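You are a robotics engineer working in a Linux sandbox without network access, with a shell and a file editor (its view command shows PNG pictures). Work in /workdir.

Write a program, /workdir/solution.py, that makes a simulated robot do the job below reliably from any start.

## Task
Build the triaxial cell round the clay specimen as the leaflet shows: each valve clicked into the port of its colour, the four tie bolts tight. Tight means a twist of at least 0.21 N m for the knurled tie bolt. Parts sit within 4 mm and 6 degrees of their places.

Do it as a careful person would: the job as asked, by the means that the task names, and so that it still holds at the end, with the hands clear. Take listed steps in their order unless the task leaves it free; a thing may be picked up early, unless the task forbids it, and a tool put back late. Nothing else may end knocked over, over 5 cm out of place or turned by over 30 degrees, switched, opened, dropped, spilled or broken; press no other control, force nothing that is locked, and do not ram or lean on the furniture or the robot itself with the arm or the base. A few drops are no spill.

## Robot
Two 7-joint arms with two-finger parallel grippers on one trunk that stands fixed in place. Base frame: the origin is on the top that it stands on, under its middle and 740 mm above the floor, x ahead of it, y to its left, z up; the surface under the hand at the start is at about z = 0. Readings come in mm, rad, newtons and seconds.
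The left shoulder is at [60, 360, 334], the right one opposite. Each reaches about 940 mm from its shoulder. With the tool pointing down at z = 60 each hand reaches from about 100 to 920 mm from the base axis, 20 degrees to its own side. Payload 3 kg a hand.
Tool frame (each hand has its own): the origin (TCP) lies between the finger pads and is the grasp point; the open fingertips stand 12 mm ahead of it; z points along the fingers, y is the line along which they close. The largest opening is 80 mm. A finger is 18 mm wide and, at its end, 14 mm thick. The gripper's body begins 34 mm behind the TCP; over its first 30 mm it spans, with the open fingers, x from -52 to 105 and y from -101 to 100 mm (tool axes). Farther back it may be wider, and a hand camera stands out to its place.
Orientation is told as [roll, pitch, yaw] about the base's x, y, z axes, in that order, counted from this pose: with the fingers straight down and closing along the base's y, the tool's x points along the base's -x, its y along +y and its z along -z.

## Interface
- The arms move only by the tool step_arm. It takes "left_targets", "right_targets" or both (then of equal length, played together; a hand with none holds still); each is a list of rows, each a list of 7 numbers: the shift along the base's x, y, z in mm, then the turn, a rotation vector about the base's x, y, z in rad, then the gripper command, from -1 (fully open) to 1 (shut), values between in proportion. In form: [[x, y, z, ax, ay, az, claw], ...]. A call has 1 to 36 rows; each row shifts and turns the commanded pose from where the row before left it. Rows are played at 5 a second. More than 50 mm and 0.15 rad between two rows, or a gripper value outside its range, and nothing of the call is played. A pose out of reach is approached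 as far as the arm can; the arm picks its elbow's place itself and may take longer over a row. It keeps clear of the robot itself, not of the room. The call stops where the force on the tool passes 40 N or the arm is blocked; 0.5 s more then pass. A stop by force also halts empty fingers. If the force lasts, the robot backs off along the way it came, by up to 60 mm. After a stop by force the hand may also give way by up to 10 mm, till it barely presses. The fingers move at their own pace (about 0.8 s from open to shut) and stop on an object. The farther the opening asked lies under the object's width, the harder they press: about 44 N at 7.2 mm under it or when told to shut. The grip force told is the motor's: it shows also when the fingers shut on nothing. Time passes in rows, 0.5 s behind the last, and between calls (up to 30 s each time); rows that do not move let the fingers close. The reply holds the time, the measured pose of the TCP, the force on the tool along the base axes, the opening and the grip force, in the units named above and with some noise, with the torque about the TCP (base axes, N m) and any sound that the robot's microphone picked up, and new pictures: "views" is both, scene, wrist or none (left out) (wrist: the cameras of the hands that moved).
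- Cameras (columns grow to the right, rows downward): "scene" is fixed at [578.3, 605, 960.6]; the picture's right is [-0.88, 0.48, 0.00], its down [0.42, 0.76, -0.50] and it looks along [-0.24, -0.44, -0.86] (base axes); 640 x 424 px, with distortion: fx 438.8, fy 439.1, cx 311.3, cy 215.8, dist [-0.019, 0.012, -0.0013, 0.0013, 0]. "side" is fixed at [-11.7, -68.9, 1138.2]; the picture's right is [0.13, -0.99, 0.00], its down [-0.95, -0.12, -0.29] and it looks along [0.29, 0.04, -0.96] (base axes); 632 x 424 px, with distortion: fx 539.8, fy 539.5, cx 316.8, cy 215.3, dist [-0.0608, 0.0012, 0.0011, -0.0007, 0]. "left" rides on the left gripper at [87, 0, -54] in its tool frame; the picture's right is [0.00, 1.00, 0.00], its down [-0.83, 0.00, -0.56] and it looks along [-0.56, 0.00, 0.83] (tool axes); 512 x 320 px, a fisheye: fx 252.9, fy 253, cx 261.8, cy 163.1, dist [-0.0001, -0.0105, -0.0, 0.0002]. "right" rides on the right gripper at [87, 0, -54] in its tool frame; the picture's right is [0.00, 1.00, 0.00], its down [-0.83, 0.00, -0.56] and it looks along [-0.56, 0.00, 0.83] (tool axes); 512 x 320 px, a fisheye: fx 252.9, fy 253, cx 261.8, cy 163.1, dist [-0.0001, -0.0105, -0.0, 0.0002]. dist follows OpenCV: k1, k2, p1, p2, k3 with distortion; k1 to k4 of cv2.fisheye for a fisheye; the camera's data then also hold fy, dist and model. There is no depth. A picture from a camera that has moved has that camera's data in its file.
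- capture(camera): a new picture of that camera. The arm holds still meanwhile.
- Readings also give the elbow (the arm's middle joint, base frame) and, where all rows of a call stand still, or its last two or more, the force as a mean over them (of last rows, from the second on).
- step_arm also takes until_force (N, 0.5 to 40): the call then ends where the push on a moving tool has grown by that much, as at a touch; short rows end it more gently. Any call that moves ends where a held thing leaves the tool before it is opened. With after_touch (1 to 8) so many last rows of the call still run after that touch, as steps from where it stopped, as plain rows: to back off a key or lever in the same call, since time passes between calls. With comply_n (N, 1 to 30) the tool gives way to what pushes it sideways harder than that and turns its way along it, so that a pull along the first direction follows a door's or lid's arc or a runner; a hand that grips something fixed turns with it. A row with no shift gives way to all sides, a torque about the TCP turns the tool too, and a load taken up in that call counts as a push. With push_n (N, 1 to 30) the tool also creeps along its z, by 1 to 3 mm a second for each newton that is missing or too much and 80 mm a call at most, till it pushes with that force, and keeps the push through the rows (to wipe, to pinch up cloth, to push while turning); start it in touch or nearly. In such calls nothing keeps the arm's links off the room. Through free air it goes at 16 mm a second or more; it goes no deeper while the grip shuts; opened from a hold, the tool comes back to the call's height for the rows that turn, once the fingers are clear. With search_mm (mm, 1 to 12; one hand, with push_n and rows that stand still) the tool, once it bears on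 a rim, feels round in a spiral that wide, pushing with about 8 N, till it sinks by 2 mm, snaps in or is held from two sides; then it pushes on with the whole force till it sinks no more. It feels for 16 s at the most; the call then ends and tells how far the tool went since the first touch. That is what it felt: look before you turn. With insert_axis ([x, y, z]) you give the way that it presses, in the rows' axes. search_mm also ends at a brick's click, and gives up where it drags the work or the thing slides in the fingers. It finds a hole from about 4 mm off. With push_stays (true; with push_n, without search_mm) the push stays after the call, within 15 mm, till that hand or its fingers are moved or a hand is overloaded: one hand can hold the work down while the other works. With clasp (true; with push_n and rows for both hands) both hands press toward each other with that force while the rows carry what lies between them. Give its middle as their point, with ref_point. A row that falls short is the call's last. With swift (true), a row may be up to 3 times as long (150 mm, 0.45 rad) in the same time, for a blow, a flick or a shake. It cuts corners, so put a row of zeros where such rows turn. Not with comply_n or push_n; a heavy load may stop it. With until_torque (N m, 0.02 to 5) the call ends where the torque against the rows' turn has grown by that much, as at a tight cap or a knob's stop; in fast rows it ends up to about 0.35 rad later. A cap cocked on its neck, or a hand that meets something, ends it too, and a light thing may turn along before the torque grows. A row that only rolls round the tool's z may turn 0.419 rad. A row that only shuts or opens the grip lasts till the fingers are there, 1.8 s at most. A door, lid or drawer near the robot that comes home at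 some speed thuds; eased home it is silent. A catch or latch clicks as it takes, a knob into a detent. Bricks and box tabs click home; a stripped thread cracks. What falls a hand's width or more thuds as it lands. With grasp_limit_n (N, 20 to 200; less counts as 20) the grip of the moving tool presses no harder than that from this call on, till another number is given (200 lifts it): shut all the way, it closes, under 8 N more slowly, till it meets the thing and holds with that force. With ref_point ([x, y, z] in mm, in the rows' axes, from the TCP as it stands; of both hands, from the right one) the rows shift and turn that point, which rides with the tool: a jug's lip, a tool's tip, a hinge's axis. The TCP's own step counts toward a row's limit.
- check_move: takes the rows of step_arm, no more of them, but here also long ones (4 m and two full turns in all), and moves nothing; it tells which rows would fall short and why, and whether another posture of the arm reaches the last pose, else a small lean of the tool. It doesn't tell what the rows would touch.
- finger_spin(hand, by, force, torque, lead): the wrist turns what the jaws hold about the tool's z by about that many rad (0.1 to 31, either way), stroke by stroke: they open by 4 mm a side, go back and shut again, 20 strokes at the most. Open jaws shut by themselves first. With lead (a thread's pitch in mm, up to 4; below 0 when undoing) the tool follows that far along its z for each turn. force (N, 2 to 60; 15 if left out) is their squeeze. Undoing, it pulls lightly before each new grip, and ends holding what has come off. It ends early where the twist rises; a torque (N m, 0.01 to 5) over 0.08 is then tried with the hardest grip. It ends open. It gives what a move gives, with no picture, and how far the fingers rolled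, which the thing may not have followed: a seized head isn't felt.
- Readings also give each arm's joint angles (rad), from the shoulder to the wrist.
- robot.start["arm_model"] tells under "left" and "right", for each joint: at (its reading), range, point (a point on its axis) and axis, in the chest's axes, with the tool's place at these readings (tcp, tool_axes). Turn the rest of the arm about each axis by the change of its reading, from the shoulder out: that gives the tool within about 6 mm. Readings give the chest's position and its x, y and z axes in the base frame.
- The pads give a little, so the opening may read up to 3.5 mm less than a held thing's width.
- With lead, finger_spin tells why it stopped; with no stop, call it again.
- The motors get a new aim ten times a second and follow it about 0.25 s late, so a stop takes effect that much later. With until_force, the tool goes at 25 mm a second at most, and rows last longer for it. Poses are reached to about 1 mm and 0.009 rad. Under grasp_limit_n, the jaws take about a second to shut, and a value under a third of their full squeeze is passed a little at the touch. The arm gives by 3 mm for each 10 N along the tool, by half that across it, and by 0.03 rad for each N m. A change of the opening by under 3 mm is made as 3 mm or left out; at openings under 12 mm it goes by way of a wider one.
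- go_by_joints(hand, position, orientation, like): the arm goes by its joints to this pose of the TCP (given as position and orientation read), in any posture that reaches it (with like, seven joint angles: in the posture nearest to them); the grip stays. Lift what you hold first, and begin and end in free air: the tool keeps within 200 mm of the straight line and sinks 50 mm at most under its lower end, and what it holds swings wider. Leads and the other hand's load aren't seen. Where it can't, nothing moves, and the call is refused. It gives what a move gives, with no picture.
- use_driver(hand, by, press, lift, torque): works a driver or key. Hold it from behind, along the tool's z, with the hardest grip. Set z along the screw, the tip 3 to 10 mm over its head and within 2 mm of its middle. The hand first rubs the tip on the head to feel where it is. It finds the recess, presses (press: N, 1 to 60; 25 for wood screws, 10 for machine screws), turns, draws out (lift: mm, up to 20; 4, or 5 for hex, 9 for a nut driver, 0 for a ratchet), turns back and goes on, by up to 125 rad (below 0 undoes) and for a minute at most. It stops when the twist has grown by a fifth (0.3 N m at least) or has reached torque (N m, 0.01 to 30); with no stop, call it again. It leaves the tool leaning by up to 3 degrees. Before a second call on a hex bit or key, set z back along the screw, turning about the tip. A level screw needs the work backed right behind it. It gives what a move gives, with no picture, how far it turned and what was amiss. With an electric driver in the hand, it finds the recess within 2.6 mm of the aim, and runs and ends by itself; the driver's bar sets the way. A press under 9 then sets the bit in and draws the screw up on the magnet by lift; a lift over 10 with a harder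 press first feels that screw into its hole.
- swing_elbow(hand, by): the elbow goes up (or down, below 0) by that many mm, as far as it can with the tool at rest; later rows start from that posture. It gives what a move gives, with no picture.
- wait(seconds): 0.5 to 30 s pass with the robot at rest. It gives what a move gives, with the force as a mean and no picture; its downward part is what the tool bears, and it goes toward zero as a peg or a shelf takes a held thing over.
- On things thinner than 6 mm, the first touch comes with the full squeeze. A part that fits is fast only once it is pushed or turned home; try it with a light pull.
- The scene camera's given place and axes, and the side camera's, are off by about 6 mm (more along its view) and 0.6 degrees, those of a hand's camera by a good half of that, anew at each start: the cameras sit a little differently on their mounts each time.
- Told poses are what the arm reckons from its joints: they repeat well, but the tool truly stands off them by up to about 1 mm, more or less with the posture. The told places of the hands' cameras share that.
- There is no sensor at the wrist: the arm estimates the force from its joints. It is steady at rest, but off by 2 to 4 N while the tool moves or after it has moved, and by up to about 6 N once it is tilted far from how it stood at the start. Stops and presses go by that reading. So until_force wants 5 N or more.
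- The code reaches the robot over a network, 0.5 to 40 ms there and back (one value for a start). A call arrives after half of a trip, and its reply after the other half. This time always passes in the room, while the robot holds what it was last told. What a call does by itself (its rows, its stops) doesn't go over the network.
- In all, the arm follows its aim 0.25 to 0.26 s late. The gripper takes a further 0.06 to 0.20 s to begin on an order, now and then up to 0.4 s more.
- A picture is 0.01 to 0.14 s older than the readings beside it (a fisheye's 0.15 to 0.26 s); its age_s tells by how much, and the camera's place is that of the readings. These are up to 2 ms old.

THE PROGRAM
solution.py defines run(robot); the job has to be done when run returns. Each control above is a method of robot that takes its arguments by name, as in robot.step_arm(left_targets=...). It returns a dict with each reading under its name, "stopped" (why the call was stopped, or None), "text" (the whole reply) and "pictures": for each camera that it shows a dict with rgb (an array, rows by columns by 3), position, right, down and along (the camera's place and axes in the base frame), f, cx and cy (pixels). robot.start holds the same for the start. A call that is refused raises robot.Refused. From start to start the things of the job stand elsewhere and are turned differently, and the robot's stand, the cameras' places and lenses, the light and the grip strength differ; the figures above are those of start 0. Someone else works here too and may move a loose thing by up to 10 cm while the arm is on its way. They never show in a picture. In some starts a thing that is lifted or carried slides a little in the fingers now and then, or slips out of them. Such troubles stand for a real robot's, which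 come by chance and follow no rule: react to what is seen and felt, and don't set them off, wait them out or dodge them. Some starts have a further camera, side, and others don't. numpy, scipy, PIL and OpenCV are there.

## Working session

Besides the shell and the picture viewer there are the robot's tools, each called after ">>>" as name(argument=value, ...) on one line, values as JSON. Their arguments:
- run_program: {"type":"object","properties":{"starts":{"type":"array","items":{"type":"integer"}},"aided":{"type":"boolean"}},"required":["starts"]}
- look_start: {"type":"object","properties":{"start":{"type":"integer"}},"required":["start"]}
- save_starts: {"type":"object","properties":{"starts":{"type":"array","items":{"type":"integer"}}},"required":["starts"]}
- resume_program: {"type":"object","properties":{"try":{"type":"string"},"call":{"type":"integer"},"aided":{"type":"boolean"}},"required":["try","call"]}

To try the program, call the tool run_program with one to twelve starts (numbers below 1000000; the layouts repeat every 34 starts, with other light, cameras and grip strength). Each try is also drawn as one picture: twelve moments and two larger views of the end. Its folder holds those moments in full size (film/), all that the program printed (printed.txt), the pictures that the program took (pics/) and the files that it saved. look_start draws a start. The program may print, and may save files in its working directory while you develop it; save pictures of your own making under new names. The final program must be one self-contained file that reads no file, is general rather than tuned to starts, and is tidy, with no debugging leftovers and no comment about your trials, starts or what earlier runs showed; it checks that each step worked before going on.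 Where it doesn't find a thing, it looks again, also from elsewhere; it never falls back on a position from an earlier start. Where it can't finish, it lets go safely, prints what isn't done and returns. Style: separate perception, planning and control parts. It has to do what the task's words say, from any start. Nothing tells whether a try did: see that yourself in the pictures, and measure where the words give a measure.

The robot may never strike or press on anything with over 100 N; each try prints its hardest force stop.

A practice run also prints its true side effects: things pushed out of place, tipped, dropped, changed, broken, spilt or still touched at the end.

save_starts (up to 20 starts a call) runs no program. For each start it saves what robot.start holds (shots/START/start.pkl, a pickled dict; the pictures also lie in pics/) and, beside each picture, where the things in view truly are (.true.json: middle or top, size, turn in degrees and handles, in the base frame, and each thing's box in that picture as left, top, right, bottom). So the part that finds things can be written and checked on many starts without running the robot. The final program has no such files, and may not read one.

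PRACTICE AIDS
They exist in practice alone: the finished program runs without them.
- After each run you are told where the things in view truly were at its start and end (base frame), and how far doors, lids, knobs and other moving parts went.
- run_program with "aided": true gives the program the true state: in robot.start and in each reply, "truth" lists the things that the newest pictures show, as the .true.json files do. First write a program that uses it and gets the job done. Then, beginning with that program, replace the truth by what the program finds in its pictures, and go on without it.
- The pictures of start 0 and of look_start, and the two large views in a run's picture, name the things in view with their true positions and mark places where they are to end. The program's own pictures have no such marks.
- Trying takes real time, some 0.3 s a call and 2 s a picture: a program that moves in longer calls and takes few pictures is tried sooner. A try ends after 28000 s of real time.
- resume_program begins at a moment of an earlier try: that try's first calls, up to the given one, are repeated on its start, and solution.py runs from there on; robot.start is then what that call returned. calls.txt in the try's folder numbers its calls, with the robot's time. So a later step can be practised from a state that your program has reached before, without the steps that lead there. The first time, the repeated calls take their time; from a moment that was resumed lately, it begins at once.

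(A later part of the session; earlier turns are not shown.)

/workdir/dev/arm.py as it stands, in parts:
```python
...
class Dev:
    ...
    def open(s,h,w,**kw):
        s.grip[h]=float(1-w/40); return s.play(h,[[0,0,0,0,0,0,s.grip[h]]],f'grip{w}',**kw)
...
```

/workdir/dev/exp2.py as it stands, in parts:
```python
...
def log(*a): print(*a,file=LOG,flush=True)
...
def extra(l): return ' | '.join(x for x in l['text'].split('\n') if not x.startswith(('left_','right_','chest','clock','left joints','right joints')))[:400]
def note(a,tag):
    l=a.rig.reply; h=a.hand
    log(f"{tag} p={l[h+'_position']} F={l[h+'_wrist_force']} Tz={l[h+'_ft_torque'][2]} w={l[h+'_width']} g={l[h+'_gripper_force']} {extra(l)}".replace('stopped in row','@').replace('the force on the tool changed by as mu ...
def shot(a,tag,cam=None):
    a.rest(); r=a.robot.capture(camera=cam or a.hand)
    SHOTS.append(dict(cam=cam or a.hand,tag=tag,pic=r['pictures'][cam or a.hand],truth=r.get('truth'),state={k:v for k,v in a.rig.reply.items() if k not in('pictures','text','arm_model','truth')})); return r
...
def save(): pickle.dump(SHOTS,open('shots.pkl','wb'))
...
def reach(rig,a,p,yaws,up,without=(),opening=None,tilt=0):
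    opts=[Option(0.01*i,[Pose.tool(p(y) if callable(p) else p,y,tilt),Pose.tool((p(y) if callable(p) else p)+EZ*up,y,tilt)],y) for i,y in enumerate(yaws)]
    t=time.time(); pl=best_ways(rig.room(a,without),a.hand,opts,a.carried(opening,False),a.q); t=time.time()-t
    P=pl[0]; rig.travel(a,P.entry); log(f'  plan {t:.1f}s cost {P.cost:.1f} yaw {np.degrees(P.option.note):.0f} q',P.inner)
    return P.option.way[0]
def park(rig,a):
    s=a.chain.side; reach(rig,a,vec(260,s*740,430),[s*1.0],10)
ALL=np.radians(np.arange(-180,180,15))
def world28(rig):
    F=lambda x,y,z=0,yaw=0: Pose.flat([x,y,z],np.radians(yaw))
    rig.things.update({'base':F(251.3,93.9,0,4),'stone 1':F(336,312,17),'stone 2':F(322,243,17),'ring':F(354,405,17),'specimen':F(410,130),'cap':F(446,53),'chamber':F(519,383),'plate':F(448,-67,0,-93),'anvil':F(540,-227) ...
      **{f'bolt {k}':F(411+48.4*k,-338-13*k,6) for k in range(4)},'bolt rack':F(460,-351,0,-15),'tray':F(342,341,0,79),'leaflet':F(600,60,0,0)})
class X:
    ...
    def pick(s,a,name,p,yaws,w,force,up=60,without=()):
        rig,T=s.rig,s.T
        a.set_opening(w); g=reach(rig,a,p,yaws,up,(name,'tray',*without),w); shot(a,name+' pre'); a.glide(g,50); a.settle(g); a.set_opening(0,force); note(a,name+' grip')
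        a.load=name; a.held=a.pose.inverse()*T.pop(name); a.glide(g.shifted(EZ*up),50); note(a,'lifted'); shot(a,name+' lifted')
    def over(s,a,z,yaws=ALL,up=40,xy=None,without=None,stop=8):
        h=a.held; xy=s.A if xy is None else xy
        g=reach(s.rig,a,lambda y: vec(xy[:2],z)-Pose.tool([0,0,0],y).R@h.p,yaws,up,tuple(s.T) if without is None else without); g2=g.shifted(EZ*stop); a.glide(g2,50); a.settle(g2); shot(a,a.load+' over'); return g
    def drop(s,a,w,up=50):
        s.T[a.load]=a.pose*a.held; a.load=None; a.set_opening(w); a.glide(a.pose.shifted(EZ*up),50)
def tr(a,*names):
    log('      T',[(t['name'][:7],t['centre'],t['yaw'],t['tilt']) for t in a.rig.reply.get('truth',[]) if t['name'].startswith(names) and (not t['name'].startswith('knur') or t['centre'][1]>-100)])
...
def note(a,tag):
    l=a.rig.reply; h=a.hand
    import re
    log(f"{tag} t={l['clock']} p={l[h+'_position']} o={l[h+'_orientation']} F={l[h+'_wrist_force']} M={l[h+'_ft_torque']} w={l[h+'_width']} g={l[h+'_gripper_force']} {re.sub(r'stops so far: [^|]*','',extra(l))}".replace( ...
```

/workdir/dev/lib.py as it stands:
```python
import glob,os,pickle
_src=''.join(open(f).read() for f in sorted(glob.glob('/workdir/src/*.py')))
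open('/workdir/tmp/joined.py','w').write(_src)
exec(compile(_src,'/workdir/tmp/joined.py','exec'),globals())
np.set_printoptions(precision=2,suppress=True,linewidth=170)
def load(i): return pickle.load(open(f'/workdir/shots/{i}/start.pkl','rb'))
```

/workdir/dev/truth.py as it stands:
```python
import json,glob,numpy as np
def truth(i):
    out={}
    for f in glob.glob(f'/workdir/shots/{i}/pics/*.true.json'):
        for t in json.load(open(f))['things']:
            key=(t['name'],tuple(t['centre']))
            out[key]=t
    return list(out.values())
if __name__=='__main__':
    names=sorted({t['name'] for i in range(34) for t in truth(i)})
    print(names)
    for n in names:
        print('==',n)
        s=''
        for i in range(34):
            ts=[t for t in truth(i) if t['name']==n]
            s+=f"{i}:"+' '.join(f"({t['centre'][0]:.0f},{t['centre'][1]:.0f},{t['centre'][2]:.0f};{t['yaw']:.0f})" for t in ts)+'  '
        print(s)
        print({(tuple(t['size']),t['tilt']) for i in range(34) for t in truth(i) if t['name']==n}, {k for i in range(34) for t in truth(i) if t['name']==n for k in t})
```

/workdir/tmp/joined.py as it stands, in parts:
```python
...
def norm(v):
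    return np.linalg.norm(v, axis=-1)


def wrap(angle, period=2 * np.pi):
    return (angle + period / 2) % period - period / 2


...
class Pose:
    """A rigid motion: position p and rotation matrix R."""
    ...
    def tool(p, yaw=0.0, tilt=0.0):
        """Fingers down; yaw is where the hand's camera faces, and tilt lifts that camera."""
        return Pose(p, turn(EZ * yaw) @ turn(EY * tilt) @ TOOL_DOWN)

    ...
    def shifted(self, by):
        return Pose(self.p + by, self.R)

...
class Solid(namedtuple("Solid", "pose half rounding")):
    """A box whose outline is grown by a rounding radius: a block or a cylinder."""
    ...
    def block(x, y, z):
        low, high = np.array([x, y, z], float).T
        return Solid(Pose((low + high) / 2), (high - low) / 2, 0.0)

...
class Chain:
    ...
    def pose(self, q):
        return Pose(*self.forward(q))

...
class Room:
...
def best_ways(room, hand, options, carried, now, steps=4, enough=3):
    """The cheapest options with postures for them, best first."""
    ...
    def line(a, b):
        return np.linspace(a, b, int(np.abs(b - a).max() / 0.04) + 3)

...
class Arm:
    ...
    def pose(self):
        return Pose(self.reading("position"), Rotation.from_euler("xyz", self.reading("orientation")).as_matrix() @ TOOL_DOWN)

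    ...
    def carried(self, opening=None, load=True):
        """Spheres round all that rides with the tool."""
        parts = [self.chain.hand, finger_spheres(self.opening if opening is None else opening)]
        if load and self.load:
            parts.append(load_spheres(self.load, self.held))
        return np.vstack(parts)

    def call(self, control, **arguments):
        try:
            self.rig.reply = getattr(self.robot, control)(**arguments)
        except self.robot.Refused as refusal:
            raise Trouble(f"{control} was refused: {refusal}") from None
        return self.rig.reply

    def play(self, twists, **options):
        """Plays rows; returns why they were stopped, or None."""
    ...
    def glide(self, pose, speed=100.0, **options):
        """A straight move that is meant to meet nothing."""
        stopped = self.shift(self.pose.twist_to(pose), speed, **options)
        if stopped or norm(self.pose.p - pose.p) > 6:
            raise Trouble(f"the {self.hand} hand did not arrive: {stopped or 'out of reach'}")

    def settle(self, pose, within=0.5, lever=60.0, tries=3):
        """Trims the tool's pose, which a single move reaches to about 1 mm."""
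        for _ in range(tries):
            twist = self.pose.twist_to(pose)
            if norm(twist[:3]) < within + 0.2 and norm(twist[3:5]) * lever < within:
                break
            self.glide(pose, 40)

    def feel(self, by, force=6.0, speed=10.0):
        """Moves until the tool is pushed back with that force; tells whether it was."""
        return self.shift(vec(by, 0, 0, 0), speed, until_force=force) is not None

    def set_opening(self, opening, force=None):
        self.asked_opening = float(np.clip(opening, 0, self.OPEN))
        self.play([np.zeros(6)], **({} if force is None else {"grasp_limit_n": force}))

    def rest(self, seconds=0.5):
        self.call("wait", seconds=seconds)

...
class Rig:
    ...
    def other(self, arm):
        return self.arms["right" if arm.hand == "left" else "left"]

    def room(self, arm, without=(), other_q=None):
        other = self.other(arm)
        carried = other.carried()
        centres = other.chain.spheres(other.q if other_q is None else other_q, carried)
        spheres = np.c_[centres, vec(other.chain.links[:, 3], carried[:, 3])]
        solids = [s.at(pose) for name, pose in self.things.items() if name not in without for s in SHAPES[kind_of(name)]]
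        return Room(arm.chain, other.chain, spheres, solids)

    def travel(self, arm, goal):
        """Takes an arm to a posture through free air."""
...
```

```bash
cd /workdir && grep -v "gj err\|grip\|lifted" runs/014*/log.txt | cut -c1-330; tail -2 runs/014*/calls.txt
```

```text
  plan 0.2s cost 0.7 yaw -60 q [-0.05 -0.35  0.13  2.86  0.07  0.63  1.06]
  plan 0.1s cost 0.5 yaw -15 q [ 0.46 -0.48  0.67  2.37  0.32  1.18  1.21]
plate hole False t=220.0 p=[210.0, 46.3, 343.7] o=[0.0, -0.002, -0.263] F=[0.0, -0.2, -0.6] M=[-0.04, 0.12, 0.01] w=27.0 g=38.1 
down False t=225.5 p=[210.1, 46.5, 218.9] o=[0.004, 0.0, -0.254] F=[0.4, 0.5, -0.6] M=[-0.01, 0.11, -0.05] w=27.0 g=37.7 
down True t=229.1 p=[210.1, 46.4, 202.8] o=[0.002, 0.0, -0.254] F=[-0.1, 1.6, -2.9] M=[0.0, -0.03, -0.03] w=27.0 g=37.8 | @ 10 (right hand): touch
      T [('cell ba', [253.0, 69.0, 22.0], 4.0, 0), ('top pla', [251.0, 93.0, 184.0], -86.0, 0), ('knurled', [211.0, 46.0, 115.0], -60.0, 0)]
      T [('cell ba', [253.0, 69.0, 22.0], 4.0, 0), ('top pla', [251.0, 93.0, 184.0], -86.0, 0), ('knurled', [211.0, 46.0, 115.0], -60.0, 0)]
  plan 0.2s cost 0.4 yaw -60 q [-0.03 -0.2   0.05  2.71  0.02  0.63  1.06]
  plan 0.2s cost 0.9 yaw -15 q [-0.22 -0.03  1.35  1.99  0.04  1.16  1.37]
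plate hole False t=253.7 p=[292.5, 141.2, 344.5] o=[0.0, 0.0, -0.262] F=[0.6, -1.0, -0.3] M=[-0.09, 0.08, 0.07] w=27.0 g=38.1 
down False t=259.2 p=[293.4, 140.8, 219.3] o=[0.0, 0.0, -0.262] F=[-0.5, 0.1, -0.6] M=[-0.03, -0.05, 0.06] w=27.0 g=37.6 
down True t=263.2 p=[292.0, 140.5, 203.9] o=[-0.004, 0.002, -0.26] F=[-1.5, -6.8, -1.0] M=[0.15, 0.22, -0.07] w=27.6 g=38.0 | @ 9 (right hand): the force on the tool passed its limit at 40 N (the readings are from after the stop); the commanded pose is now the measured one
      T [('cell ba', [252.0, 69.0, 22.0], 5.0, 0), ('top pla', [250.0, 93.0, 184.0], -85.0, 0), ('knurled', [210.0, 46.0, 115.0], -59.0, 0), ('knurled', [291.0, 140.0, 115.0], -54.0, 0)]
      T [('cell ba', [252.0, 69.0, 22.0], 5.0, 0), ('top pla', [250.0, 93.0, 184.0], -85.0, 0), ('knurled', [210.0, 46.0, 115.0], -59.0, 0), ('knurled', [291.0, 140.0, 115.0], -54.0, 0)]
  plan 0.1s cost 0.5 yaw -45 q [-0.42 -0.07  0.42  2.56  0.04  0.65  0.74]
  plan 0.1s cost 0.5 yaw -15 q [ 0.08 -0.38  0.87  2.24  0.31  1.17  1.06]
plate hole False t=289.7 p=[298.8, 53.0, 343.8] o=[0.0, 0.002, -0.262] F=[0.2, 0.0, -0.8] M=[0.01, 0.05, 0.0] w=28.0 g=38.0 
down False t=295.2 p=[298.3, 53.3, 219.1] o=[0.0, 0.002, -0.262] F=[0.9, -0.9, 0.6] M=[0.14, 0.05, -0.02] w=28.0 g=38.5 
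down True t=299.5 p=[298.3, 52.7, 202.6] o=[0.0, 0.004, -0.262] F=[-1.0, 1.6, -4.0] M=[0.06, 0.05, 0.07] w=28.0 g=37.8 | @ 10 (right hand): touch
      T [('cell ba', [252.0, 69.0, 22.0], 5.0, 0), ('top pla', [250.0, 93.0, 184.0], -85.0, 0), ('knurled', [210.0, 45.0, 115.0], -59.0, 0), ('knurled', [291.0, 140.0, 115.0], -54.0, 0), ('knurled', [298.0, 52.0, 115.0], -75.0, 0)]
      T [('cell ba', [252.0, 69.0, 22.0], 5.0, 0), ('top pla', [251.0, 93.0, 184.0], -85.0, 0), ('knurled', [210.0, 45.0, 115.0], -59.0, 0), ('knurled', [291.0, 140.0, 115.0], -54.0, 0), ('knurled', [298.0, 52.0, 115.0], -75.0, 0)]
  plan 0.1s cost 0.4 yaw -75 q [-0.27  0.07  0.24  2.4  -0.03  0.68  1.29]
  plan 0.1s cost 0.5 yaw -30 q [ 0.35 -0.19  0.89  2.12  0.16  1.15  1.68]
plate hole False t=328.2 p=[205.3, 134.3, 343.8] o=[0.005, 0.005, -0.517] F=[0.5, -0.4, -0.9] M=[-0.08, 0.24, -0.1] w=28.0 g=38.2 
down False t=333.7 p=[204.9, 134.3, 218.9] o=[0.005, 0.007, -0.515] F=[0.8, 0.1, -0.2] M=[-0.09, 0.06, 0.05] w=28.0 g=37.7 
down True t=338.1 p=[204.2, 134.5, 202.6] o=[-0.002, 0.0, -0.525] F=[1.9, -1.0, 2.2] M=[-0.03, 0.21, -0.06] w=28.0 g=38.0 | @ 11 (right hand): touch
      T [('cell ba', [253.0, 70.0, 22.0], 4.0, 0), ('top pla', [251.0, 94.0, 184.0], -86.0, 0), ('knurled', [210.0, 46.0, 115.0], -60.0, 0), ('knurled', [291.0, 141.0, 115.0], -55.0, 0), ('knurled', [298.0, 53.0, 115.0], -76.0, 0), ('knurled', [204.0, 134.0, 115.0], -59.0, 0)]
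      T [('cell ba', [253.0, 70.0, 22.0], 4.0, 0), ('top pla', [251.0, 94.0, 184.0], -86.0, 0), ('knurled', [210.0, 46.0, 115.0], -60.0, 0), ('knurled', [291.0, 141.0, 115.0], -55.0, 0), ('knurled', [298.0, 53.0, 115.0], -76.0, 0), ('knurled', [204.0, 134.0, 115.0], -59.0, 0)]
  plan 0.1s cost 0.4 yaw -30 q [ 0.49 -0.17  0.74  2.59  0.18  0.69  1.61]
spin t=410.6 p=[210.6, 46.4, 199.9] o=[-0.011, 0.007, -0.473] F=[1.0, -0.6, 0.9] M=[0.03, -0.07, 0.07] w=44.0 g=0.0 | fingers rolled: 15.708 | strokes: 6
      T [('cell ba', [252.0, 70.0, 22.0], 4.0, 0), ('top pla', [251.0, 94.0, 184.0], -86.0, 0), ('knurled', [210.0, 46.0, 112.0], 123.0, 0), ('knurled', [291.0, 141.0, 115.0], -55.0, 0), ('knurled', [298.0, 53.0, 115.0], -76.0, 0), ('knurled', [204.0, 134.0, 115.0], -59.0, 0)]
spin t=474.4 p=[210.4, 46.9, 195.3] o=[-0.002, 0.007, -0.471] F=[0.5, -0.3, 0.7] M=[0.03, -0.02, -0.05] w=44.0 g=0.0 | fingers rolled: 15.708 | strokes: 6
      T [('cell ba', [252.0, 70.0, 22.0], 4.0, 0), ('top pla', [251.0, 94.0, 184.0], -86.0, 0), ('knurled', [210.0, 46.0, 108.0], -56.0, 0), ('knurled', [291.0, 141.0, 115.0], -55.0, 0), ('knurled', [298.0, 53.0, 115.0], -76.0, 0), ('knurled', [204.0, 134.0, 115.0], -59.0, 0)]
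  plan 0.1s cost 0.4 yaw -30 q [ 0.63  0.21  0.51  2.19 -0.15  0.77  1.76]
spin t=542.7 p=[291.6, 140.8, 199.8] o=[0.005, -0.002, -0.518] F=[1.2, -0.3, 0.7] M=[-0.01, 0.09, 0.0] w=43.8 g=0.1 | fingers rolled: 15.708 | strokes: 6
      T [('cell ba', [252.0, 69.0, 22.0], 4.0, 0), ('top pla', [251.0, 94.0, 184.0], -86.0, 0), ('knurled', [210.0, 46.0, 108.0], -56.0, 0), ('knurled', [291.0, 141.0, 112.0], 126.0, 0), ('knurled', [298.0, 53.0, 115.0], -76.0, 0), ('knurled', [204.0, 134.0, 115.0], -59.0, 0)]
spin t=603.2 p=[291.5, 141.0, 195.9] o=[0.002, 0.014, -0.515] F=[0.5, -0.1, 0.7] M=[0.05, 0.13, 0.02] w=43.8 g=0.0 | fingers rolled: 15.708 | strokes: 6
      T [('cell ba', [252.0, 69.0, 22.0], 4.0, 0), ('top pla', [251.0, 93.0, 184.0], -86.0, 0), ('knurled', [210.0, 46.0, 108.0], -56.0, 0), ('knurled', [291.0, 140.0, 108.0], -54.0, 0), ('knurled', [298.0, 53.0, 115.0], -76.0, 0), ('knurled', [204.0, 134.0, 115.0], -59.0, 0)]
  plan 0.1s cost 0.5 yaw -15 q [ 0.18 -0.02  0.87  2.46  0.02  0.7   1.29]
spin t=671.8 p=[297.6, 52.9, 200.1] o=[-0.002, -0.017, -0.264] F=[1.1, 0.2, 0.4] M=[-0.03, 0.13, -0.08] w=44.0 g=0.1 | fingers rolled: 15.708 | strokes: 6
      T [('cell ba', [252.0, 69.0, 22.0], 4.0, 0), ('top pla', [251.0, 93.0, 184.0], -87.0, 0), ('knurled', [210.0, 46.0, 108.0], -56.0, 0), ('knurled', [291.0, 140.0, 108.0], -54.0, 0), ('knurled', [298.0, 52.0, 112.0], 104.0, 0), ('knurled', [204.0, 134.0, 115.0], -59.0, 0)]
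spin t=734.9 p=[298.6, 52.6, 196.5] o=[-0.01, -0.016, -0.274] F=[0.6, -1.3, -0.3] M=[0.05, 0.03, -0.01] w=44.0 g=0.1 | fingers rolled: 15.708 | strokes: 6
      T [('cell ba', [252.0, 69.0, 22.0], 4.0, 0), ('top pla', [251.0, 93.0, 184.0], -87.0, 0), ('knurled', [210.0, 46.0, 108.0], -57.0, 0), ('knurled', [291.0, 140.0, 108.0], -54.0, 0), ('knurled', [298.0, 52.0, 108.0], -78.0, 0), ('knurled', [204.0, 134.0, 115.0], -59.0, 0)]
  plan 0.1s cost 0.3 yaw -15 q [ 0.74  0.1   0.55  2.32 -0.08  0.73  1.61]
spin t=804.8 p=[203.4, 134.6, 200.8] o=[0.007, 0.011, -0.26] F=[0.4, -1.2, 0.6] M=[0.11, -0.07, -0.02] w=42.0 g=0.0 | fingers rolled: 15.708 | strokes: 6
      T [('cell ba', [252.0, 69.0, 22.0], 4.0, 0), ('top pla', [251.0, 93.0, 184.0], -87.0, 0), ('knurled', [210.0, 46.0, 108.0], -57.0, 0), ('knurled', [291.0, 140.0, 108.0], -54.0, 0), ('knurled', [298.0, 52.0, 108.0], -78.0, 0), ('knurled', [204.0, 134.0, 112.0], 120.0, 0)]
spin t=867.3 p=[204.7, 134.9, 197.3] o=[0.005, -0.009, -0.258] F=[1.4, -0.1, 0.4] M=[0.03, 0.12, 0.02] w=42.0 g=0.0 | fingers rolled: 15.708 | strokes: 6
      T [('cell ba', [252.0, 69.0, 22.0], 4.0, 0), ('top pla', [251.0, 93.0, 184.0], -87.0, 0), ('knurled', [210.0, 46.0, 108.0], -57.0, 0), ('knurled', [291.0, 140.0, 108.0], -54.0, 0), ('knurled', [298.0, 52.0, 108.0], -78.0, 0), ('knurled', [204.0, 134.0, 108.0], -60.0, 0)]
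306 869.2 s wait
307 869.3 s capture
```

```bash
cd /workdir && cat > solution.py <<'E'
import sys; sys.path.insert(0,'/workdir/dev')
from exp2 import *
def run(robot):
  try:
    t0=time.time(); log('wall',time.strftime('%X'))
    rig=Rig(robot); world28(rig); rig.things.update(pickle.load(open('/workdir/runs/014_start28/T.pkl','rb'))); T=rig.things; L,R=rig.arms['left'],rig.arms['right']; x=X(rig); a=R
    N=('knur','top p','cell b'); a.asked_opening=44
    def brief(tag):
        l=rig.reply; log(tag,'yaw',l['right_orientation'][2],'Tz',l['right_ft_torque'][2],'F',l['right_wrist_force'],[(t['centre'],t['yaw'],t['tilt']) for t in l['truth'] if t['name'].startswith(('cell','top p')) or t['name'].startswith('knur') and norm(vec(t['centre'][:2])-h[:2])<9], extra(l)[-90:])
    for k,tq in ((0,0.3),(1,0.45),(2,0.3),(3,0.3)):
        h=T['base'](BOLT_HOLES[k]); g=reach(rig,a,vec(h[:2],196),ALL,40,tuple(T),44); a.glide(g,50); a.settle(g)
        r=a.call('finger_spin',hand=a.hand,by=12,force=20,torque=tq,lead=1.25); note(a,'spin'); brief('spun')
        if k!=1:
            a.set_opening(0,200); a.rest(1); brief('shut')
            for i in range(8 if k!=3 else 14):
                a.play([vec(0,0,0,0,0,-0.04 if k!=3 else -0.1)]); a.rest(0.6); brief(f' step{i}')
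                if abs(rig.reply['right_ft_torque'][2])>1.3: break
        a.set_opening(44); a.glide(a.pose.shifted(EZ*40)); shot(a,'spun'); log('wall',time.strftime('%X'),rig.reply['clock'])
    x.pick(R,'piston',vec(T['piston'].p[:2],112),ALL,30,200,up=70,without=('bolt rack',))
    x.over(a,207,up=30,stop=5); t=a.feel(-80*EZ,6,15); note(a,f'piston {t}'); x.drop(a,30); shot(a,'piston after'); tr(a,'load','specimen','clay')
    x.pick(R,'anvil',vec(T['anvil'].p[:2],16),ALL,44,30,up=70)
    x.over(a,T['piston'].p[2]+115,up=30,stop=5); t=a.feel(-30*EZ,6,10); note(a,f'anvil {t}'); x.drop(a,44); shot(a,'anvil after'); tr(a,'load','pist','specimen','clay')
    log('wall',time.strftime('%X'),rig.reply['clock'])
  finally: save()
E
```

```text
(no output)
```

>>> resume_program(try="014_start28", call=307, aided=true)

```text
start 28: the program ran to its end; ended at 1173 s after 148 calls; force stops 1, the hardest at 40 N; side effects: none; picture: runs/015_start28/film.png
truly, at the start (base frame, mm): cell base middle [253.0, 69.0, 22.0], turned 4.0 degrees; porous stone middle [336.0, 312.0, 20.0], turned -101.0 degrees; porous stone middle [322.0, 243.0, 20.0], turned -101.0 degrees; clay specimen middle [410.0, 130.0, 38.0], turned 143.0 degrees; specimen top cap middle [446.0, 53.0, 11.0], turned -131.0 degrees; seal ring middle [354.0, 405.0, 20.0], turned -101.0 degrees; clear chamber middle [519.0, 383.0, 70.0], turned 89.0 degrees; top plate middle [448.0, -67.0, 23.0], turned -93.0 degrees; loading piston middle [363.0, -325.0, 64.0], turned -105.0 degrees; piston anvil middle [540.0, -227.0, 11.0], turned -155.0 degrees; red valve middle [152.0, -191.0, 9.0], turned -177.0 degrees; blue valve middle [205.0, -203.0, 9.0], turned -11.0 degrees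; green valve middle [491.0, -168.0, 9.0], turned -29.0 degrees; yellow valve middle [472.0, -237.0, 9.0], turned -16.0 degrees; knurled tie bolt middle [411.0, -338.0, 102.0], turned -105.0 degrees; knurled tie bolt middle [460.0, -351.0, 102.0], turned -105.0 degrees
truly, at the end (base frame, mm): cell base middle [247.0, 60.0, 22.0], turned -1.0 degrees; top plate middle [247.0, 84.0, 184.0], turned -92.0 degrees; loading piston middle [251.0, 94.0, 264.0], turned -61.0 degrees; piston anvil middle [251.0, 93.0, 326.0], turned -94.0 degrees; red valve middle [152.0, -191.0, 9.0], turned -177.0 degrees; blue valve middle [205.0, -203.0, 9.0], turned -11.0 degrees; green valve middle [491.0, -168.0, 9.0], turned -29.0 degrees; yellow valve middle [472.0, -237.0, 9.0], turned -16.0 degrees; knurled tie bolt middle [202.0, 41.0, 107.0], turned -123.0 degrees; knurled tie bolt middle [292.0, 127.0, 107.0], turned -15.0 degrees; knurled tie bolt middle [290.0, 39.0, 107.0], turned -103.0 degrees; knurled tie bolt middle [204.0, 129.0, 107.0], turned -98.0 degrees; valve stand middle [245.0, -155.0, 11.0], turned -90.0 degrees
```

```bash
cd /workdir && grep -v "gj err\|lifted" runs/015*/log.txt | cut -c1-260
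```

```text
wall 06:42:47
  plan 0.1s cost 0.3 yaw -30 q [ 0.83 -0.12  0.39  2.6   0.08  0.66  1.68]
spin t=919.4 p=[209.9, 46.1, 193.0] o=[-0.002, 0.002, 2.405] F=[-0.6, -0.3, -0.4] M=[0.06, -0.05, 0.02] w=44.0 g=0.0 | fingers rolled: 7.243 | strokes: 5 | stopped: the twist at the wrist rose to the torque asked for
spun yaw 2.405 Tz 0.02 F [-0.6, -0.3, -0.4] [([252.0, 69.0, 22.0], 4.0, 0), ([250.0, 93.0, 184.0], -86.0, 1), ([210.0, 46.0, 107.0], -102.0, 0)]  rolled: 7.243 | strokes: 5 | stopped: the twist at the wrist rose to the torque asked for
shut yaw 2.405 Tz 0.06 F [-1.5, -0.7, 2.0] [([252.0, 69.0, 22.0], 4.0, 0), ([250.0, 92.0, 184.0], -86.0, 1), ([210.0, 46.0, 107.0], -102.0, 0)] stops so far: 2, the hardest at 40 N
 step0 yaw 2.368 Tz -0.02 F [-0.7, -3.7, 2.2] [([252.0, 69.0, 22.0], 4.0, 0), ([250.0, 92.0, 184.0], -86.0, 1), ([210.0, 46.0, 107.0], -104.0, 0)] stops so far: 2, the hardest at 40 N
 step1 yaw 2.328 Tz 0.11 F [0.7, 1.2, 0.1] [([252.0, 69.0, 22.0], 4.0, 0), ([250.0, 92.0, 184.0], -86.0, 1), ([210.0, 46.0, 107.0], -106.0, 0)] stops so far: 2, the hardest at 40 N
 step2 yaw 2.293 Tz 0.13 F [-0.2, 0.3, 2.4] [([252.0, 69.0, 22.0], 4.0, 0), ([250.0, 92.0, 184.0], -86.0, 1), ([210.0, 46.0, 107.0], -108.0, 0)] stops so far: 2, the hardest at 40 N
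 step3 yaw 2.253 Tz 0.11 F [-2.0, -2.9, 6.5] [([252.0, 69.0, 22.0], 4.0, 0), ([250.0, 92.0, 184.0], -86.0, 1), ([210.0, 46.0, 107.0], -110.0, 0)] stops so far: 2, the hardest at 40 N
 step4 yaw 2.208 Tz 0.23 F [2.4, 3.1, 0.3] [([252.0, 69.0, 22.0], 4.0, 0), ([250.0, 92.0, 184.0], -86.0, 1), ([210.0, 46.0, 107.0], -112.0, 0)] stops so far: 2, the hardest at 40 N
 step5 yaw 2.171 Tz 0.17 F [2.2, 1.9, 0.2] [([252.0, 69.0, 22.0], 4.0, 0), ([250.0, 92.0, 184.0], -86.0, 1), ([210.0, 46.0, 107.0], -115.0, 0)] stops so far: 2, the hardest at 40 N
 step6 yaw 2.134 Tz 0.12 F [0.7, -0.6, 3.0] [([252.0, 69.0, 22.0], 4.0, 0), ([250.0, 92.0, 184.0], -86.0, 1), ([210.0, 46.0, 107.0], -117.0, 0)] stops so far: 2, the hardest at 40 N
 step7 yaw 2.094 Tz 0.24 F [0.4, 2.4, 0.3] [([252.0, 69.0, 22.0], 4.0, 0), ([250.0, 92.0, 184.0], -86.0, 1), ([210.0, 46.0, 107.0], -119.0, 0)] stops so far: 2, the hardest at 40 N
wall 06:44:27 940.1
  plan 0.1s cost 0.5 yaw -180 q [ 0.46  0.25  0.69  2.19 -0.23  0.77 -1.84]
spin t=975.7 p=[292.0, 140.2, 195.2] o=[0.0, -0.007, 1.293] F=[0.2, -1.1, 1.0] M=[0.07, -0.07, -0.06] w=42.8 g=0.0 | fingers rolled: 4.294 | strokes: 4 | stopped: it turns too hard, or the strokes slip, at about 0.35 N m
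spun yaw 1.293 Tz -0.06 F [0.2, -1.1, 1.0] [([252.0, 69.0, 22.0], 4.0, 0), ([251.0, 93.0, 184.0], -87.0, 0), ([291.0, 140.0, 107.0], -11.0, 0)] d: 4.294 | strokes: 4 | stopped: it turns too hard, or the strokes slip, at about 0.35 N m
wall 06:45:22 978.4
  plan 0.1s cost 1.0 yaw -15 q [-0.54 -0.15  1.6   2.45  0.24  0.7   1.14]
spin t=1031.1 p=[290.9, 39.1, 194.6] o=[-0.002, -0.004, 1.903] F=[0.6, -0.2, 0.3] M=[0.09, 0.12, -0.09] w=43.2 g=0.0 | fingers rolled: 5.76 | strokes: 5 | stopped: the twist at the wrist rose to the torque asked for
spun yaw 1.903 Tz -0.09 F [0.6, -0.2, 0.3] [([247.0, 60.0, 22.0], -1.0, 0), ([247.0, 84.0, 184.0], -92.0, 0)] s rolled: 5.76 | strokes: 5 | stopped: the twist at the wrist rose to the torque asked for
shut yaw 1.903 Tz 0.07 F [-4.1, -6.9, 8.5] [([247.0, 60.0, 22.0], -1.0, 0), ([247.0, 84.0, 184.0], -92.0, 0)] stops so far: 2, the hardest at 40 N
 step0 yaw 1.871 Tz 0.1 F [-4.1, -8.1, 9.8] [([247.0, 60.0, 22.0], -1.0, 0), ([247.0, 84.0, 184.0], -92.0, 0)] stops so far: 2, the hardest at 40 N
 step1 yaw 1.829 Tz 0.32 F [4.2, 4.5, 0.2] [([247.0, 60.0, 22.0], -1.0, 0), ([247.0, 84.0, 184.0], -92.0, 0)] stops so far: 2, the hardest at 40 N
 step2 yaw 1.785 Tz 0.28 F [-3.4, -2.7, 5.0] [([247.0, 60.0, 22.0], -1.0, 0), ([247.0, 84.0, 184.0], -92.0, 0)] stops so far: 2, the hardest at 40 N
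 step3 yaw 1.752 Tz 0.35 F [-1.9, -3.3, 4.3] [([247.0, 60.0, 22.0], -1.0, 0), ([247.0, 84.0, 184.0], -92.0, 0)] stops so far: 2, the hardest at 40 N
 step4 yaw 1.712 Tz -0.01 F [-3.0, -5.3, 6.2] [([247.0, 60.0, 22.0], -1.0, 0), ([247.0, 84.0, 184.0], -92.0, 0)] stops so far: 2, the hardest at 40 N
 step5 yaw 1.674 Tz -0.01 F [3.1, 1.2, 0.3] [([247.0, 60.0, 22.0], -1.0, 0), ([247.0, 84.0, 184.0], -92.0, 0)] stops so far: 2, the hardest at 40 N
 step6 yaw 1.633 Tz -0.05 F [1.8, 0.4, 0.0] [([247.0, 60.0, 22.0], -1.0, 0), ([247.0, 84.0, 184.0], -92.0, 0)] stops so far: 2, the hardest at 40 N
 step7 yaw 1.595 Tz 0.02 F [0.5, -1.2, 1.4] [([247.0, 60.0, 22.0], -1.0, 0), ([247.0, 84.0, 184.0], -92.0, 0)] stops so far: 2, the hardest at 40 N
wall 06:47:17 1051.6
  plan 0.1s cost 0.5 yaw -180 q [ 0.61  0.13  0.68  2.33 -0.12  0.72 -1.77]
spin t=1085.7 p=[204.2, 129.2, 193.6] o=[0.007, 0.0, 0.597] F=[1.4, 0.2, 0.9] M=[-0.06, 0.22, 0.0] w=43.2 g=0.0 | fingers rolled: 5.794 | strokes: 4 | stopped: the twist at the wrist rose to the torque asked for
spun yaw 0.597 Tz 0.0 F [1.4, 0.2, 0.9] [([247.0, 60.0, 22.0], -1.0, 0), ([247.0, 84.0, 184.0], -92.0, 0), ([204.0, 129.0, 107.0], -69.0, 0)]  rolled: 5.794 | strokes: 4 | stopped: the twist at the wrist rose to the torque asked for
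shut yaw 0.599 Tz -0.07 F [1.7, 0.4, 0.9] [([247.0, 60.0, 22.0], -1.0, 0), ([247.0, 84.0, 184.0], -92.0, 0), ([204.0, 129.0, 107.0], -69.0, 0)] stops so far: 2, the hardest at 40 N
 step0 yaw 0.499 Tz 0.22 F [-0.6, -1.0, 2.3] [([247.0, 60.0, 22.0], -1.0, 0), ([247.0, 84.0, 184.0], -92.0, 0), ([204.0, 129.0, 107.0], -74.0, 0)] stops so far: 2, the hardest at 40 N
 step1 yaw 0.4 Tz 0.34 F [1.0, 2.3, -0.8] [([247.0, 60.0, 22.0], -1.0, 0), ([247.0, 84.0, 184.0], -92.0, 0), ([204.0, 129.0, 107.0], -80.0, 0)] stops so far: 2, the hardest at 40 N
 step2 yaw 0.302 Tz 0.29 F [0.9, 1.5, 0.8] [([247.0, 60.0, 22.0], -1.0, 0), ([247.0, 84.0, 184.0], -92.0, 0), ([204.0, 129.0, 107.0], -85.0, 0)] stops so far: 2, the hardest at 40 N
 step3 yaw 0.206 Tz 0.12 F [-0.1, -3.3, 1.9] [([247.0, 60.0, 22.0], -1.0, 0), ([247.0, 84.0, 184.0], -92.0, 0), ([204.0, 129.0, 107.0], -90.0, 0)] stops so far: 2, the hardest at 40 N
 step4 yaw 0.106 Tz 0.43 F [-1.9, 2.5, 0.5] [([247.0, 60.0, 22.0], -1.0, 0), ([247.0, 84.0, 184.0], -92.0, 0), ([204.0, 129.0, 107.0], -93.0, 0)] stops so far: 2, the hardest at 40 N
 step5 yaw 0.004 Tz 0.1 F [-0.6, -1.2, 4.0] [([247.0, 60.0, 22.0], -1.0, 0), ([247.0, 84.0, 184.0], -92.0, 0), ([204.0, 129.0, 107.0], -93.0, 0)] stops so far: 2, the hardest at 40 N
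 step6 yaw -0.098 Tz 0.06 F [-1.1, -1.3, 2.0] [([247.0, 60.0, 22.0], -1.0, 0), ([247.0, 84.0, 184.0], -92.0, 0), ([204.0, 129.0, 107.0], -94.0, 0)] stops so far: 2, the hardest at 40 N
 step7 yaw -0.199 Tz 0.08 F [-4.3, -0.6, 1.8] [([247.0, 60.0, 22.0], -1.0, 0), ([247.0, 84.0, 184.0], -92.0, 0), ([204.0, 129.0, 107.0], -94.0, 0)] stops so far: 2, the hardest at 40 N
 step8 yaw -0.304 Tz 0.1 F [-5.4, 3.5, 2.0] [([247.0, 60.0, 22.0], -1.0, 0), ([247.0, 84.0, 184.0], -92.0, 0), ([204.0, 129.0, 107.0], -94.0, 0)] stops so far: 2, the hardest at 40 N
 step9 yaw -0.393 Tz 0.32 F [-3.4, 3.7, 2.3] [([247.0, 60.0, 22.0], -1.0, 0), ([247.0, 84.0, 184.0], -92.0, 0), ([204.0, 129.0, 107.0], -95.0, 0)] stops so far: 2, the hardest at 40 N
 step10 yaw -0.494 Tz 0.44 F [-1.9, 2.7, 2.2] [([247.0, 60.0, 22.0], -1.0, 0), ([247.0, 84.0, 184.0], -92.0, 0), ([204.0, 129.0, 107.0], -96.0, 0)] stops so far: 2, the hardest at 40 N
 step11 yaw -0.593 Tz 0.32 F [-4.0, 2.2, 4.1] [([247.0, 60.0, 22.0], -1.0, 0), ([247.0, 84.0, 184.0], -92.0, 0), ([204.0, 129.0, 107.0], -97.0, 0)] stops so far: 2, the hardest at 40 N
 step12 yaw -0.696 Tz 0.41 F [-1.1, 4.4, 0.5] [([247.0, 60.0, 22.0], -1.0, 0), ([247.0, 84.0, 184.0], -92.0, 0), ([204.0, 129.0, 107.0], -97.0, 0)] stops so far: 2, the hardest at 40 N
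 step13 yaw -0.796 Tz 0.14 F [0.4, 3.9, 1.7] [([247.0, 60.0, 22.0], -1.0, 0), ([247.0, 84.0, 184.0], -92.0, 0), ([204.0, 129.0, 107.0], -98.0, 0)] stops so far: 2, the hardest at 40 N
wall 06:49:17 1117.4
  plan 0.2s cost 2.4 yaw -75 q [ 1.07 -0.36 -1.21  2.96 -0.86  0.46  2.  ]
piston grip t=1130.2 p=[363.2, -324.7, 112.1] o=[0.0, -0.004, -1.303] F=[-0.3, 0.2, 0.9] M=[-0.01, -0.13, -0.06] w=12.0 g=38.7 
  plan 0.1s cost 0.7 yaw -30 q [ 1.09 -0.14  0.08  2.28  0.01  1.    1.68]
piston True t=1144.4 p=[252.1, 94.4, 313.6] o=[-0.005, 0.002, -0.524] F=[-0.6, 0.1, 1.1] M=[0.04, -0.11, 0.04] w=11.8 g=37.8 | @ 4 (right hand): touch
      T [('loading', [251.0, 94.0, 264.0], -61.0, 0)]
  plan 0.1s cost 0.4 yaw -90 q [ 0.43  0.51 -0.12  2.35  0.21  0.28  1.68]
anvil grip t=1157.9 p=[540.0, -227.2, 16.2] o=[0.004, 0.005, -1.574] F=[0.8, 0.1, -0.5] M=[0.04, 0.0, -0.09] w=25.6 g=30.0 
  plan 0.1s cost 0.5 yaw -30 q [ 0.61 -0.2   0.54  2.24  0.11  1.07  1.61]
anvil True t=1168.8 p=[251.7, 93.9, 331.1] o=[-0.002, 0.0, -0.525] F=[0.3, -1.3, 0.2] M=[0.1, 0.02, 0.02] w=25.6 g=30.0 | @ 9 (right hand): touch
      T [('loading', [251.0, 94.0, 264.0], -61.0, 0), ('piston ', [251.0, 93.0, 326.0], -94.0, 0)]
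wall 06:50:11 1172.7
```

```bash
cd /workdir/dev && cat > distr.py <<'E'
import cv2,numpy as np
from truth import truth
im=np.full((850,1400,3),255,np.uint8)
P=lambda x,y:(int(700-y),int(780-x))
for v in range(0,800,100): cv2.line(im,P(v,700),P(v,-700),(225,225,225)); cv2.putText(im,str(v),P(v,695),0,0.4,(0,0,0))
for v in range(-600,700,100): cv2.line(im,P(780,v),P(-70,v),(225,225,225)); cv2.putText(im,str(v),P(-60,v),0,0.4,(0,0,0))
for s in(1,-1): cv2.circle(im,P(60,360*s),72,(0,0,0))
cv2.circle(im,P(0,0),46,(0,0,0))
C={'cell':('B',(0,0,0)),'poro':('s',(150,150,150)),'clay':('S',(0,70,140)),'spec':('c',(200,100,200)),'seal':('r',(0,0,255)),'clea':('C',(200,200,0)),'top ':('P',(255,0,0)),'load':('p',(0,150,0)),'pist':('a',(60,60,60)),'knur':('b',(0,170,200))}
for i in range(34):
    for t in truth(i):
        c,col=C.get(t['name'][:4],('v',(0,120,255))); x,y=P(*t['centre'][:2]); cv2.putText(im,c,(x-5,y+5),0,0.55,col,2 if c=='B' else 1,cv2.LINE_AA)
cv2.imwrite('/workdir/tmp/a.png',im)
E
python3 distr.py
```

```text
(no output)
```

View /workdir/tmp/a.png

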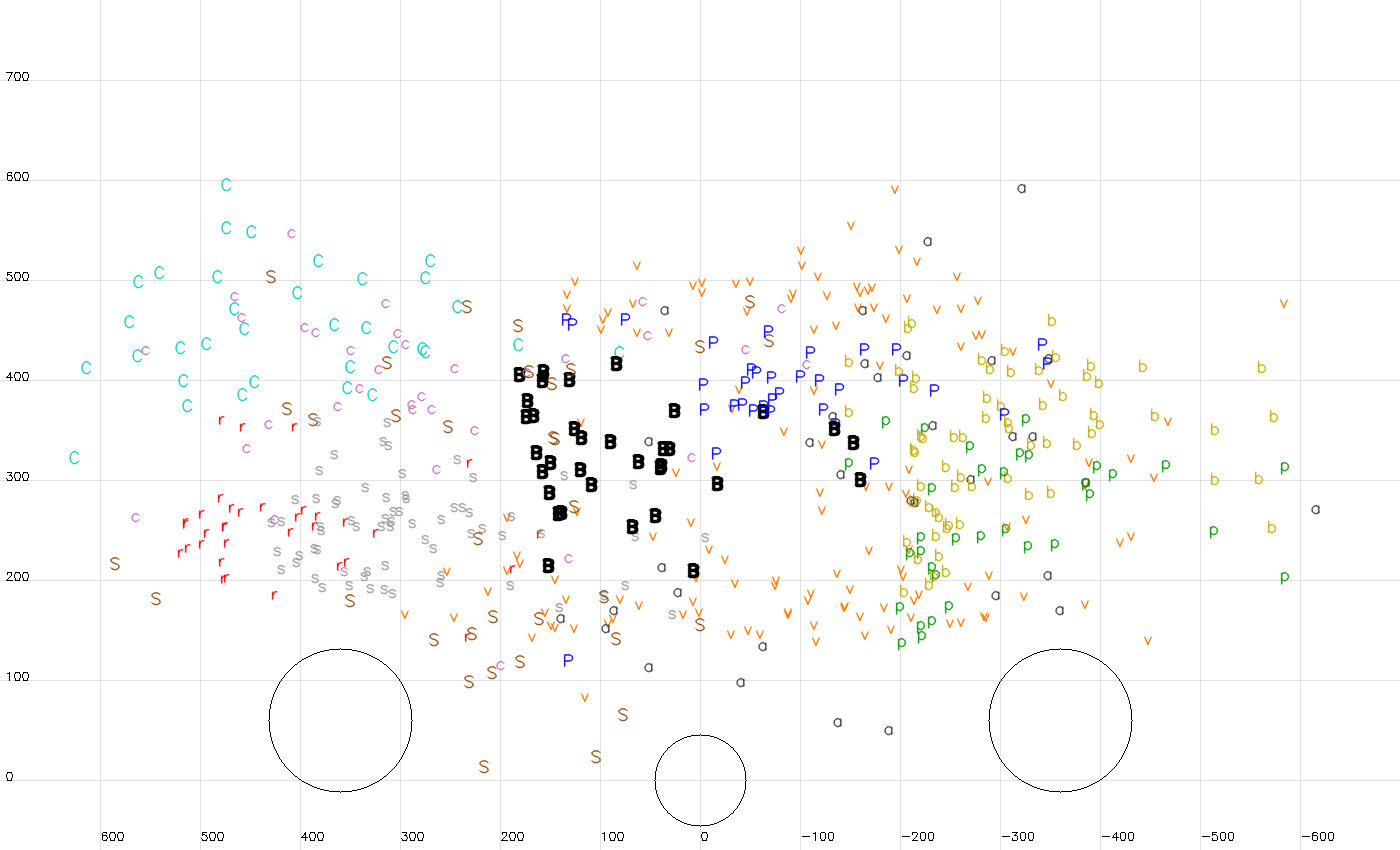

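```bash
cd /workdir && python3 - <<'E'
import pickle
s=pickle.load(open('shots/0/start.pkl','rb'))
print({k:(v if k!='rgb' else v.shape) for k,v in s['pictures']['left'].items()})
import numpy as np
for i in range(0,34,4):
    s=pickle.load(open(f'shots/{i}/start.pkl','rb')); print(i,s['left_position'],s['right_position'],s['chest position'],s['pictures']['left']['rgb'].shape,s['pictures']['left']['f'],s['pictures']['right']['f'])
E
cat > solution.py <<'E'
import sys; sys.path.insert(0,'/workdir/dev')
from exp2 import *
SHAPES['unseen']=[Solid.block((150,900),(-800,800),(0,270))]
CAM=vec(86.6,0,-53.5); ALONG=vec(-0.563,0,0.8265)
def aim(point,yaw,tilt,dist):
    R=Pose.tool([0,0,0],yaw,tilt).R
    return Pose(point-R@(CAM+dist*ALONG),R)
def run(robot):
  try:
    rig=Rig(robot); rig.things['unseen']=Pose(); L,R=rig.arms['left'],rig.arms['right']
    for a in (L,R):
        park(rig,rig.other(a)); s=a.chain.side
        for x,y in ((470,60),(130,110),(250,260),(480,290),(480,540),(230,550))[::s]:
            opts=[Option(3*(0.6-t)+0.3*abs(wrap(yw))+0.004*(d-430),[aim(vec(x,s*y,0),yw,t,d)]*2,(yw,t,d)) for yw in ALL[::2] for t in (0.6,0.45,0.3) for d in (430,480)]
            pl=best_ways(rig.room(a),a.hand,opts,a.carried(),a.q,steps=1)
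            P=pl[0]; rig.travel(a,P.entry); log(a.hand,x,y,np.round(P.option.note,2),round(P.cost,1),P.entry,rig.reply['clock']); shot(a,f'{a.hand} {x} {y}')
  finally: save(); pickle.dump({k:v for k,v in robot.start.items()},open('start.pkl','wb'))
E
```

```text
{'position': array([527.1, 122.7, 459.6]), 'right': array([ 5.e-04,  1.e+00, -1.e-04]), 'down': array([ 8.262e-01, -3.000e-04,  5.634e-01]), 'along': array([ 5.634e-01, -4.000e-04, -8.262e-01]), 'f': 252.9, 'cx': 261.8, 'cy': 163.1, 'fy': 253.0, 'dist': array([-0.0001, -0.0105, -0.    ,  0.0002]), 'model': 'fisheye', 'age_s': 0.189, 'rgb': (320, 512, 3)}
0 [613.2, 122.7, 405.6] [523.9, -421.2, 396.0] [-0.0, -0.1, 334.2] (320, 512, 3) 252.9 252.9
4 [540.5, 379.4, 395.0] [620.4, -100.9, 337.9] [-0.2, -0.2, 333.9] (320, 512, 3) 252.9 252.9
8 [485.1, -1.9, 363.7] [378.3, -482.3, 336.1] [-0.1, 0.1, 334.0] (320, 512, 3) 252.9 252.9
12 [663.4, 121.1, 312.2] [434.4, -298.1, 365.7] [-0.1, 0.0, 334.1] (320, 512, 3) 252.9 252.9
16 [504.5, 108.6, 398.3] [570.3, -335.4, 391.8] [0.2, -0.0, 334.0] (320, 512, 3) 252.9 252.9
20 [648.1, -4.3, 319.9] [338.1, -518.0, 408.2] [0.1, -0.0, 333.9] (320, 512, 3) 252.9 252.9
24 [582.0, 269.2, 357.8] [595.9, -229.3, 374.1] [0.0, -0.0, 333.8] (320, 512, 3) 252.9 252.9
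28 [554.8, 74.8, 347.3] [477.2, -368.8, 400.4] [0.0, 0.0, 333.8] (320, 512, 3) 252.9 252.9
32 [512.7, 182.6, 333.4] [663.3, -196.0, 382.8] [-0.0, 0.1, 334.1] (320, 512, 3) 252.9 252.9
```

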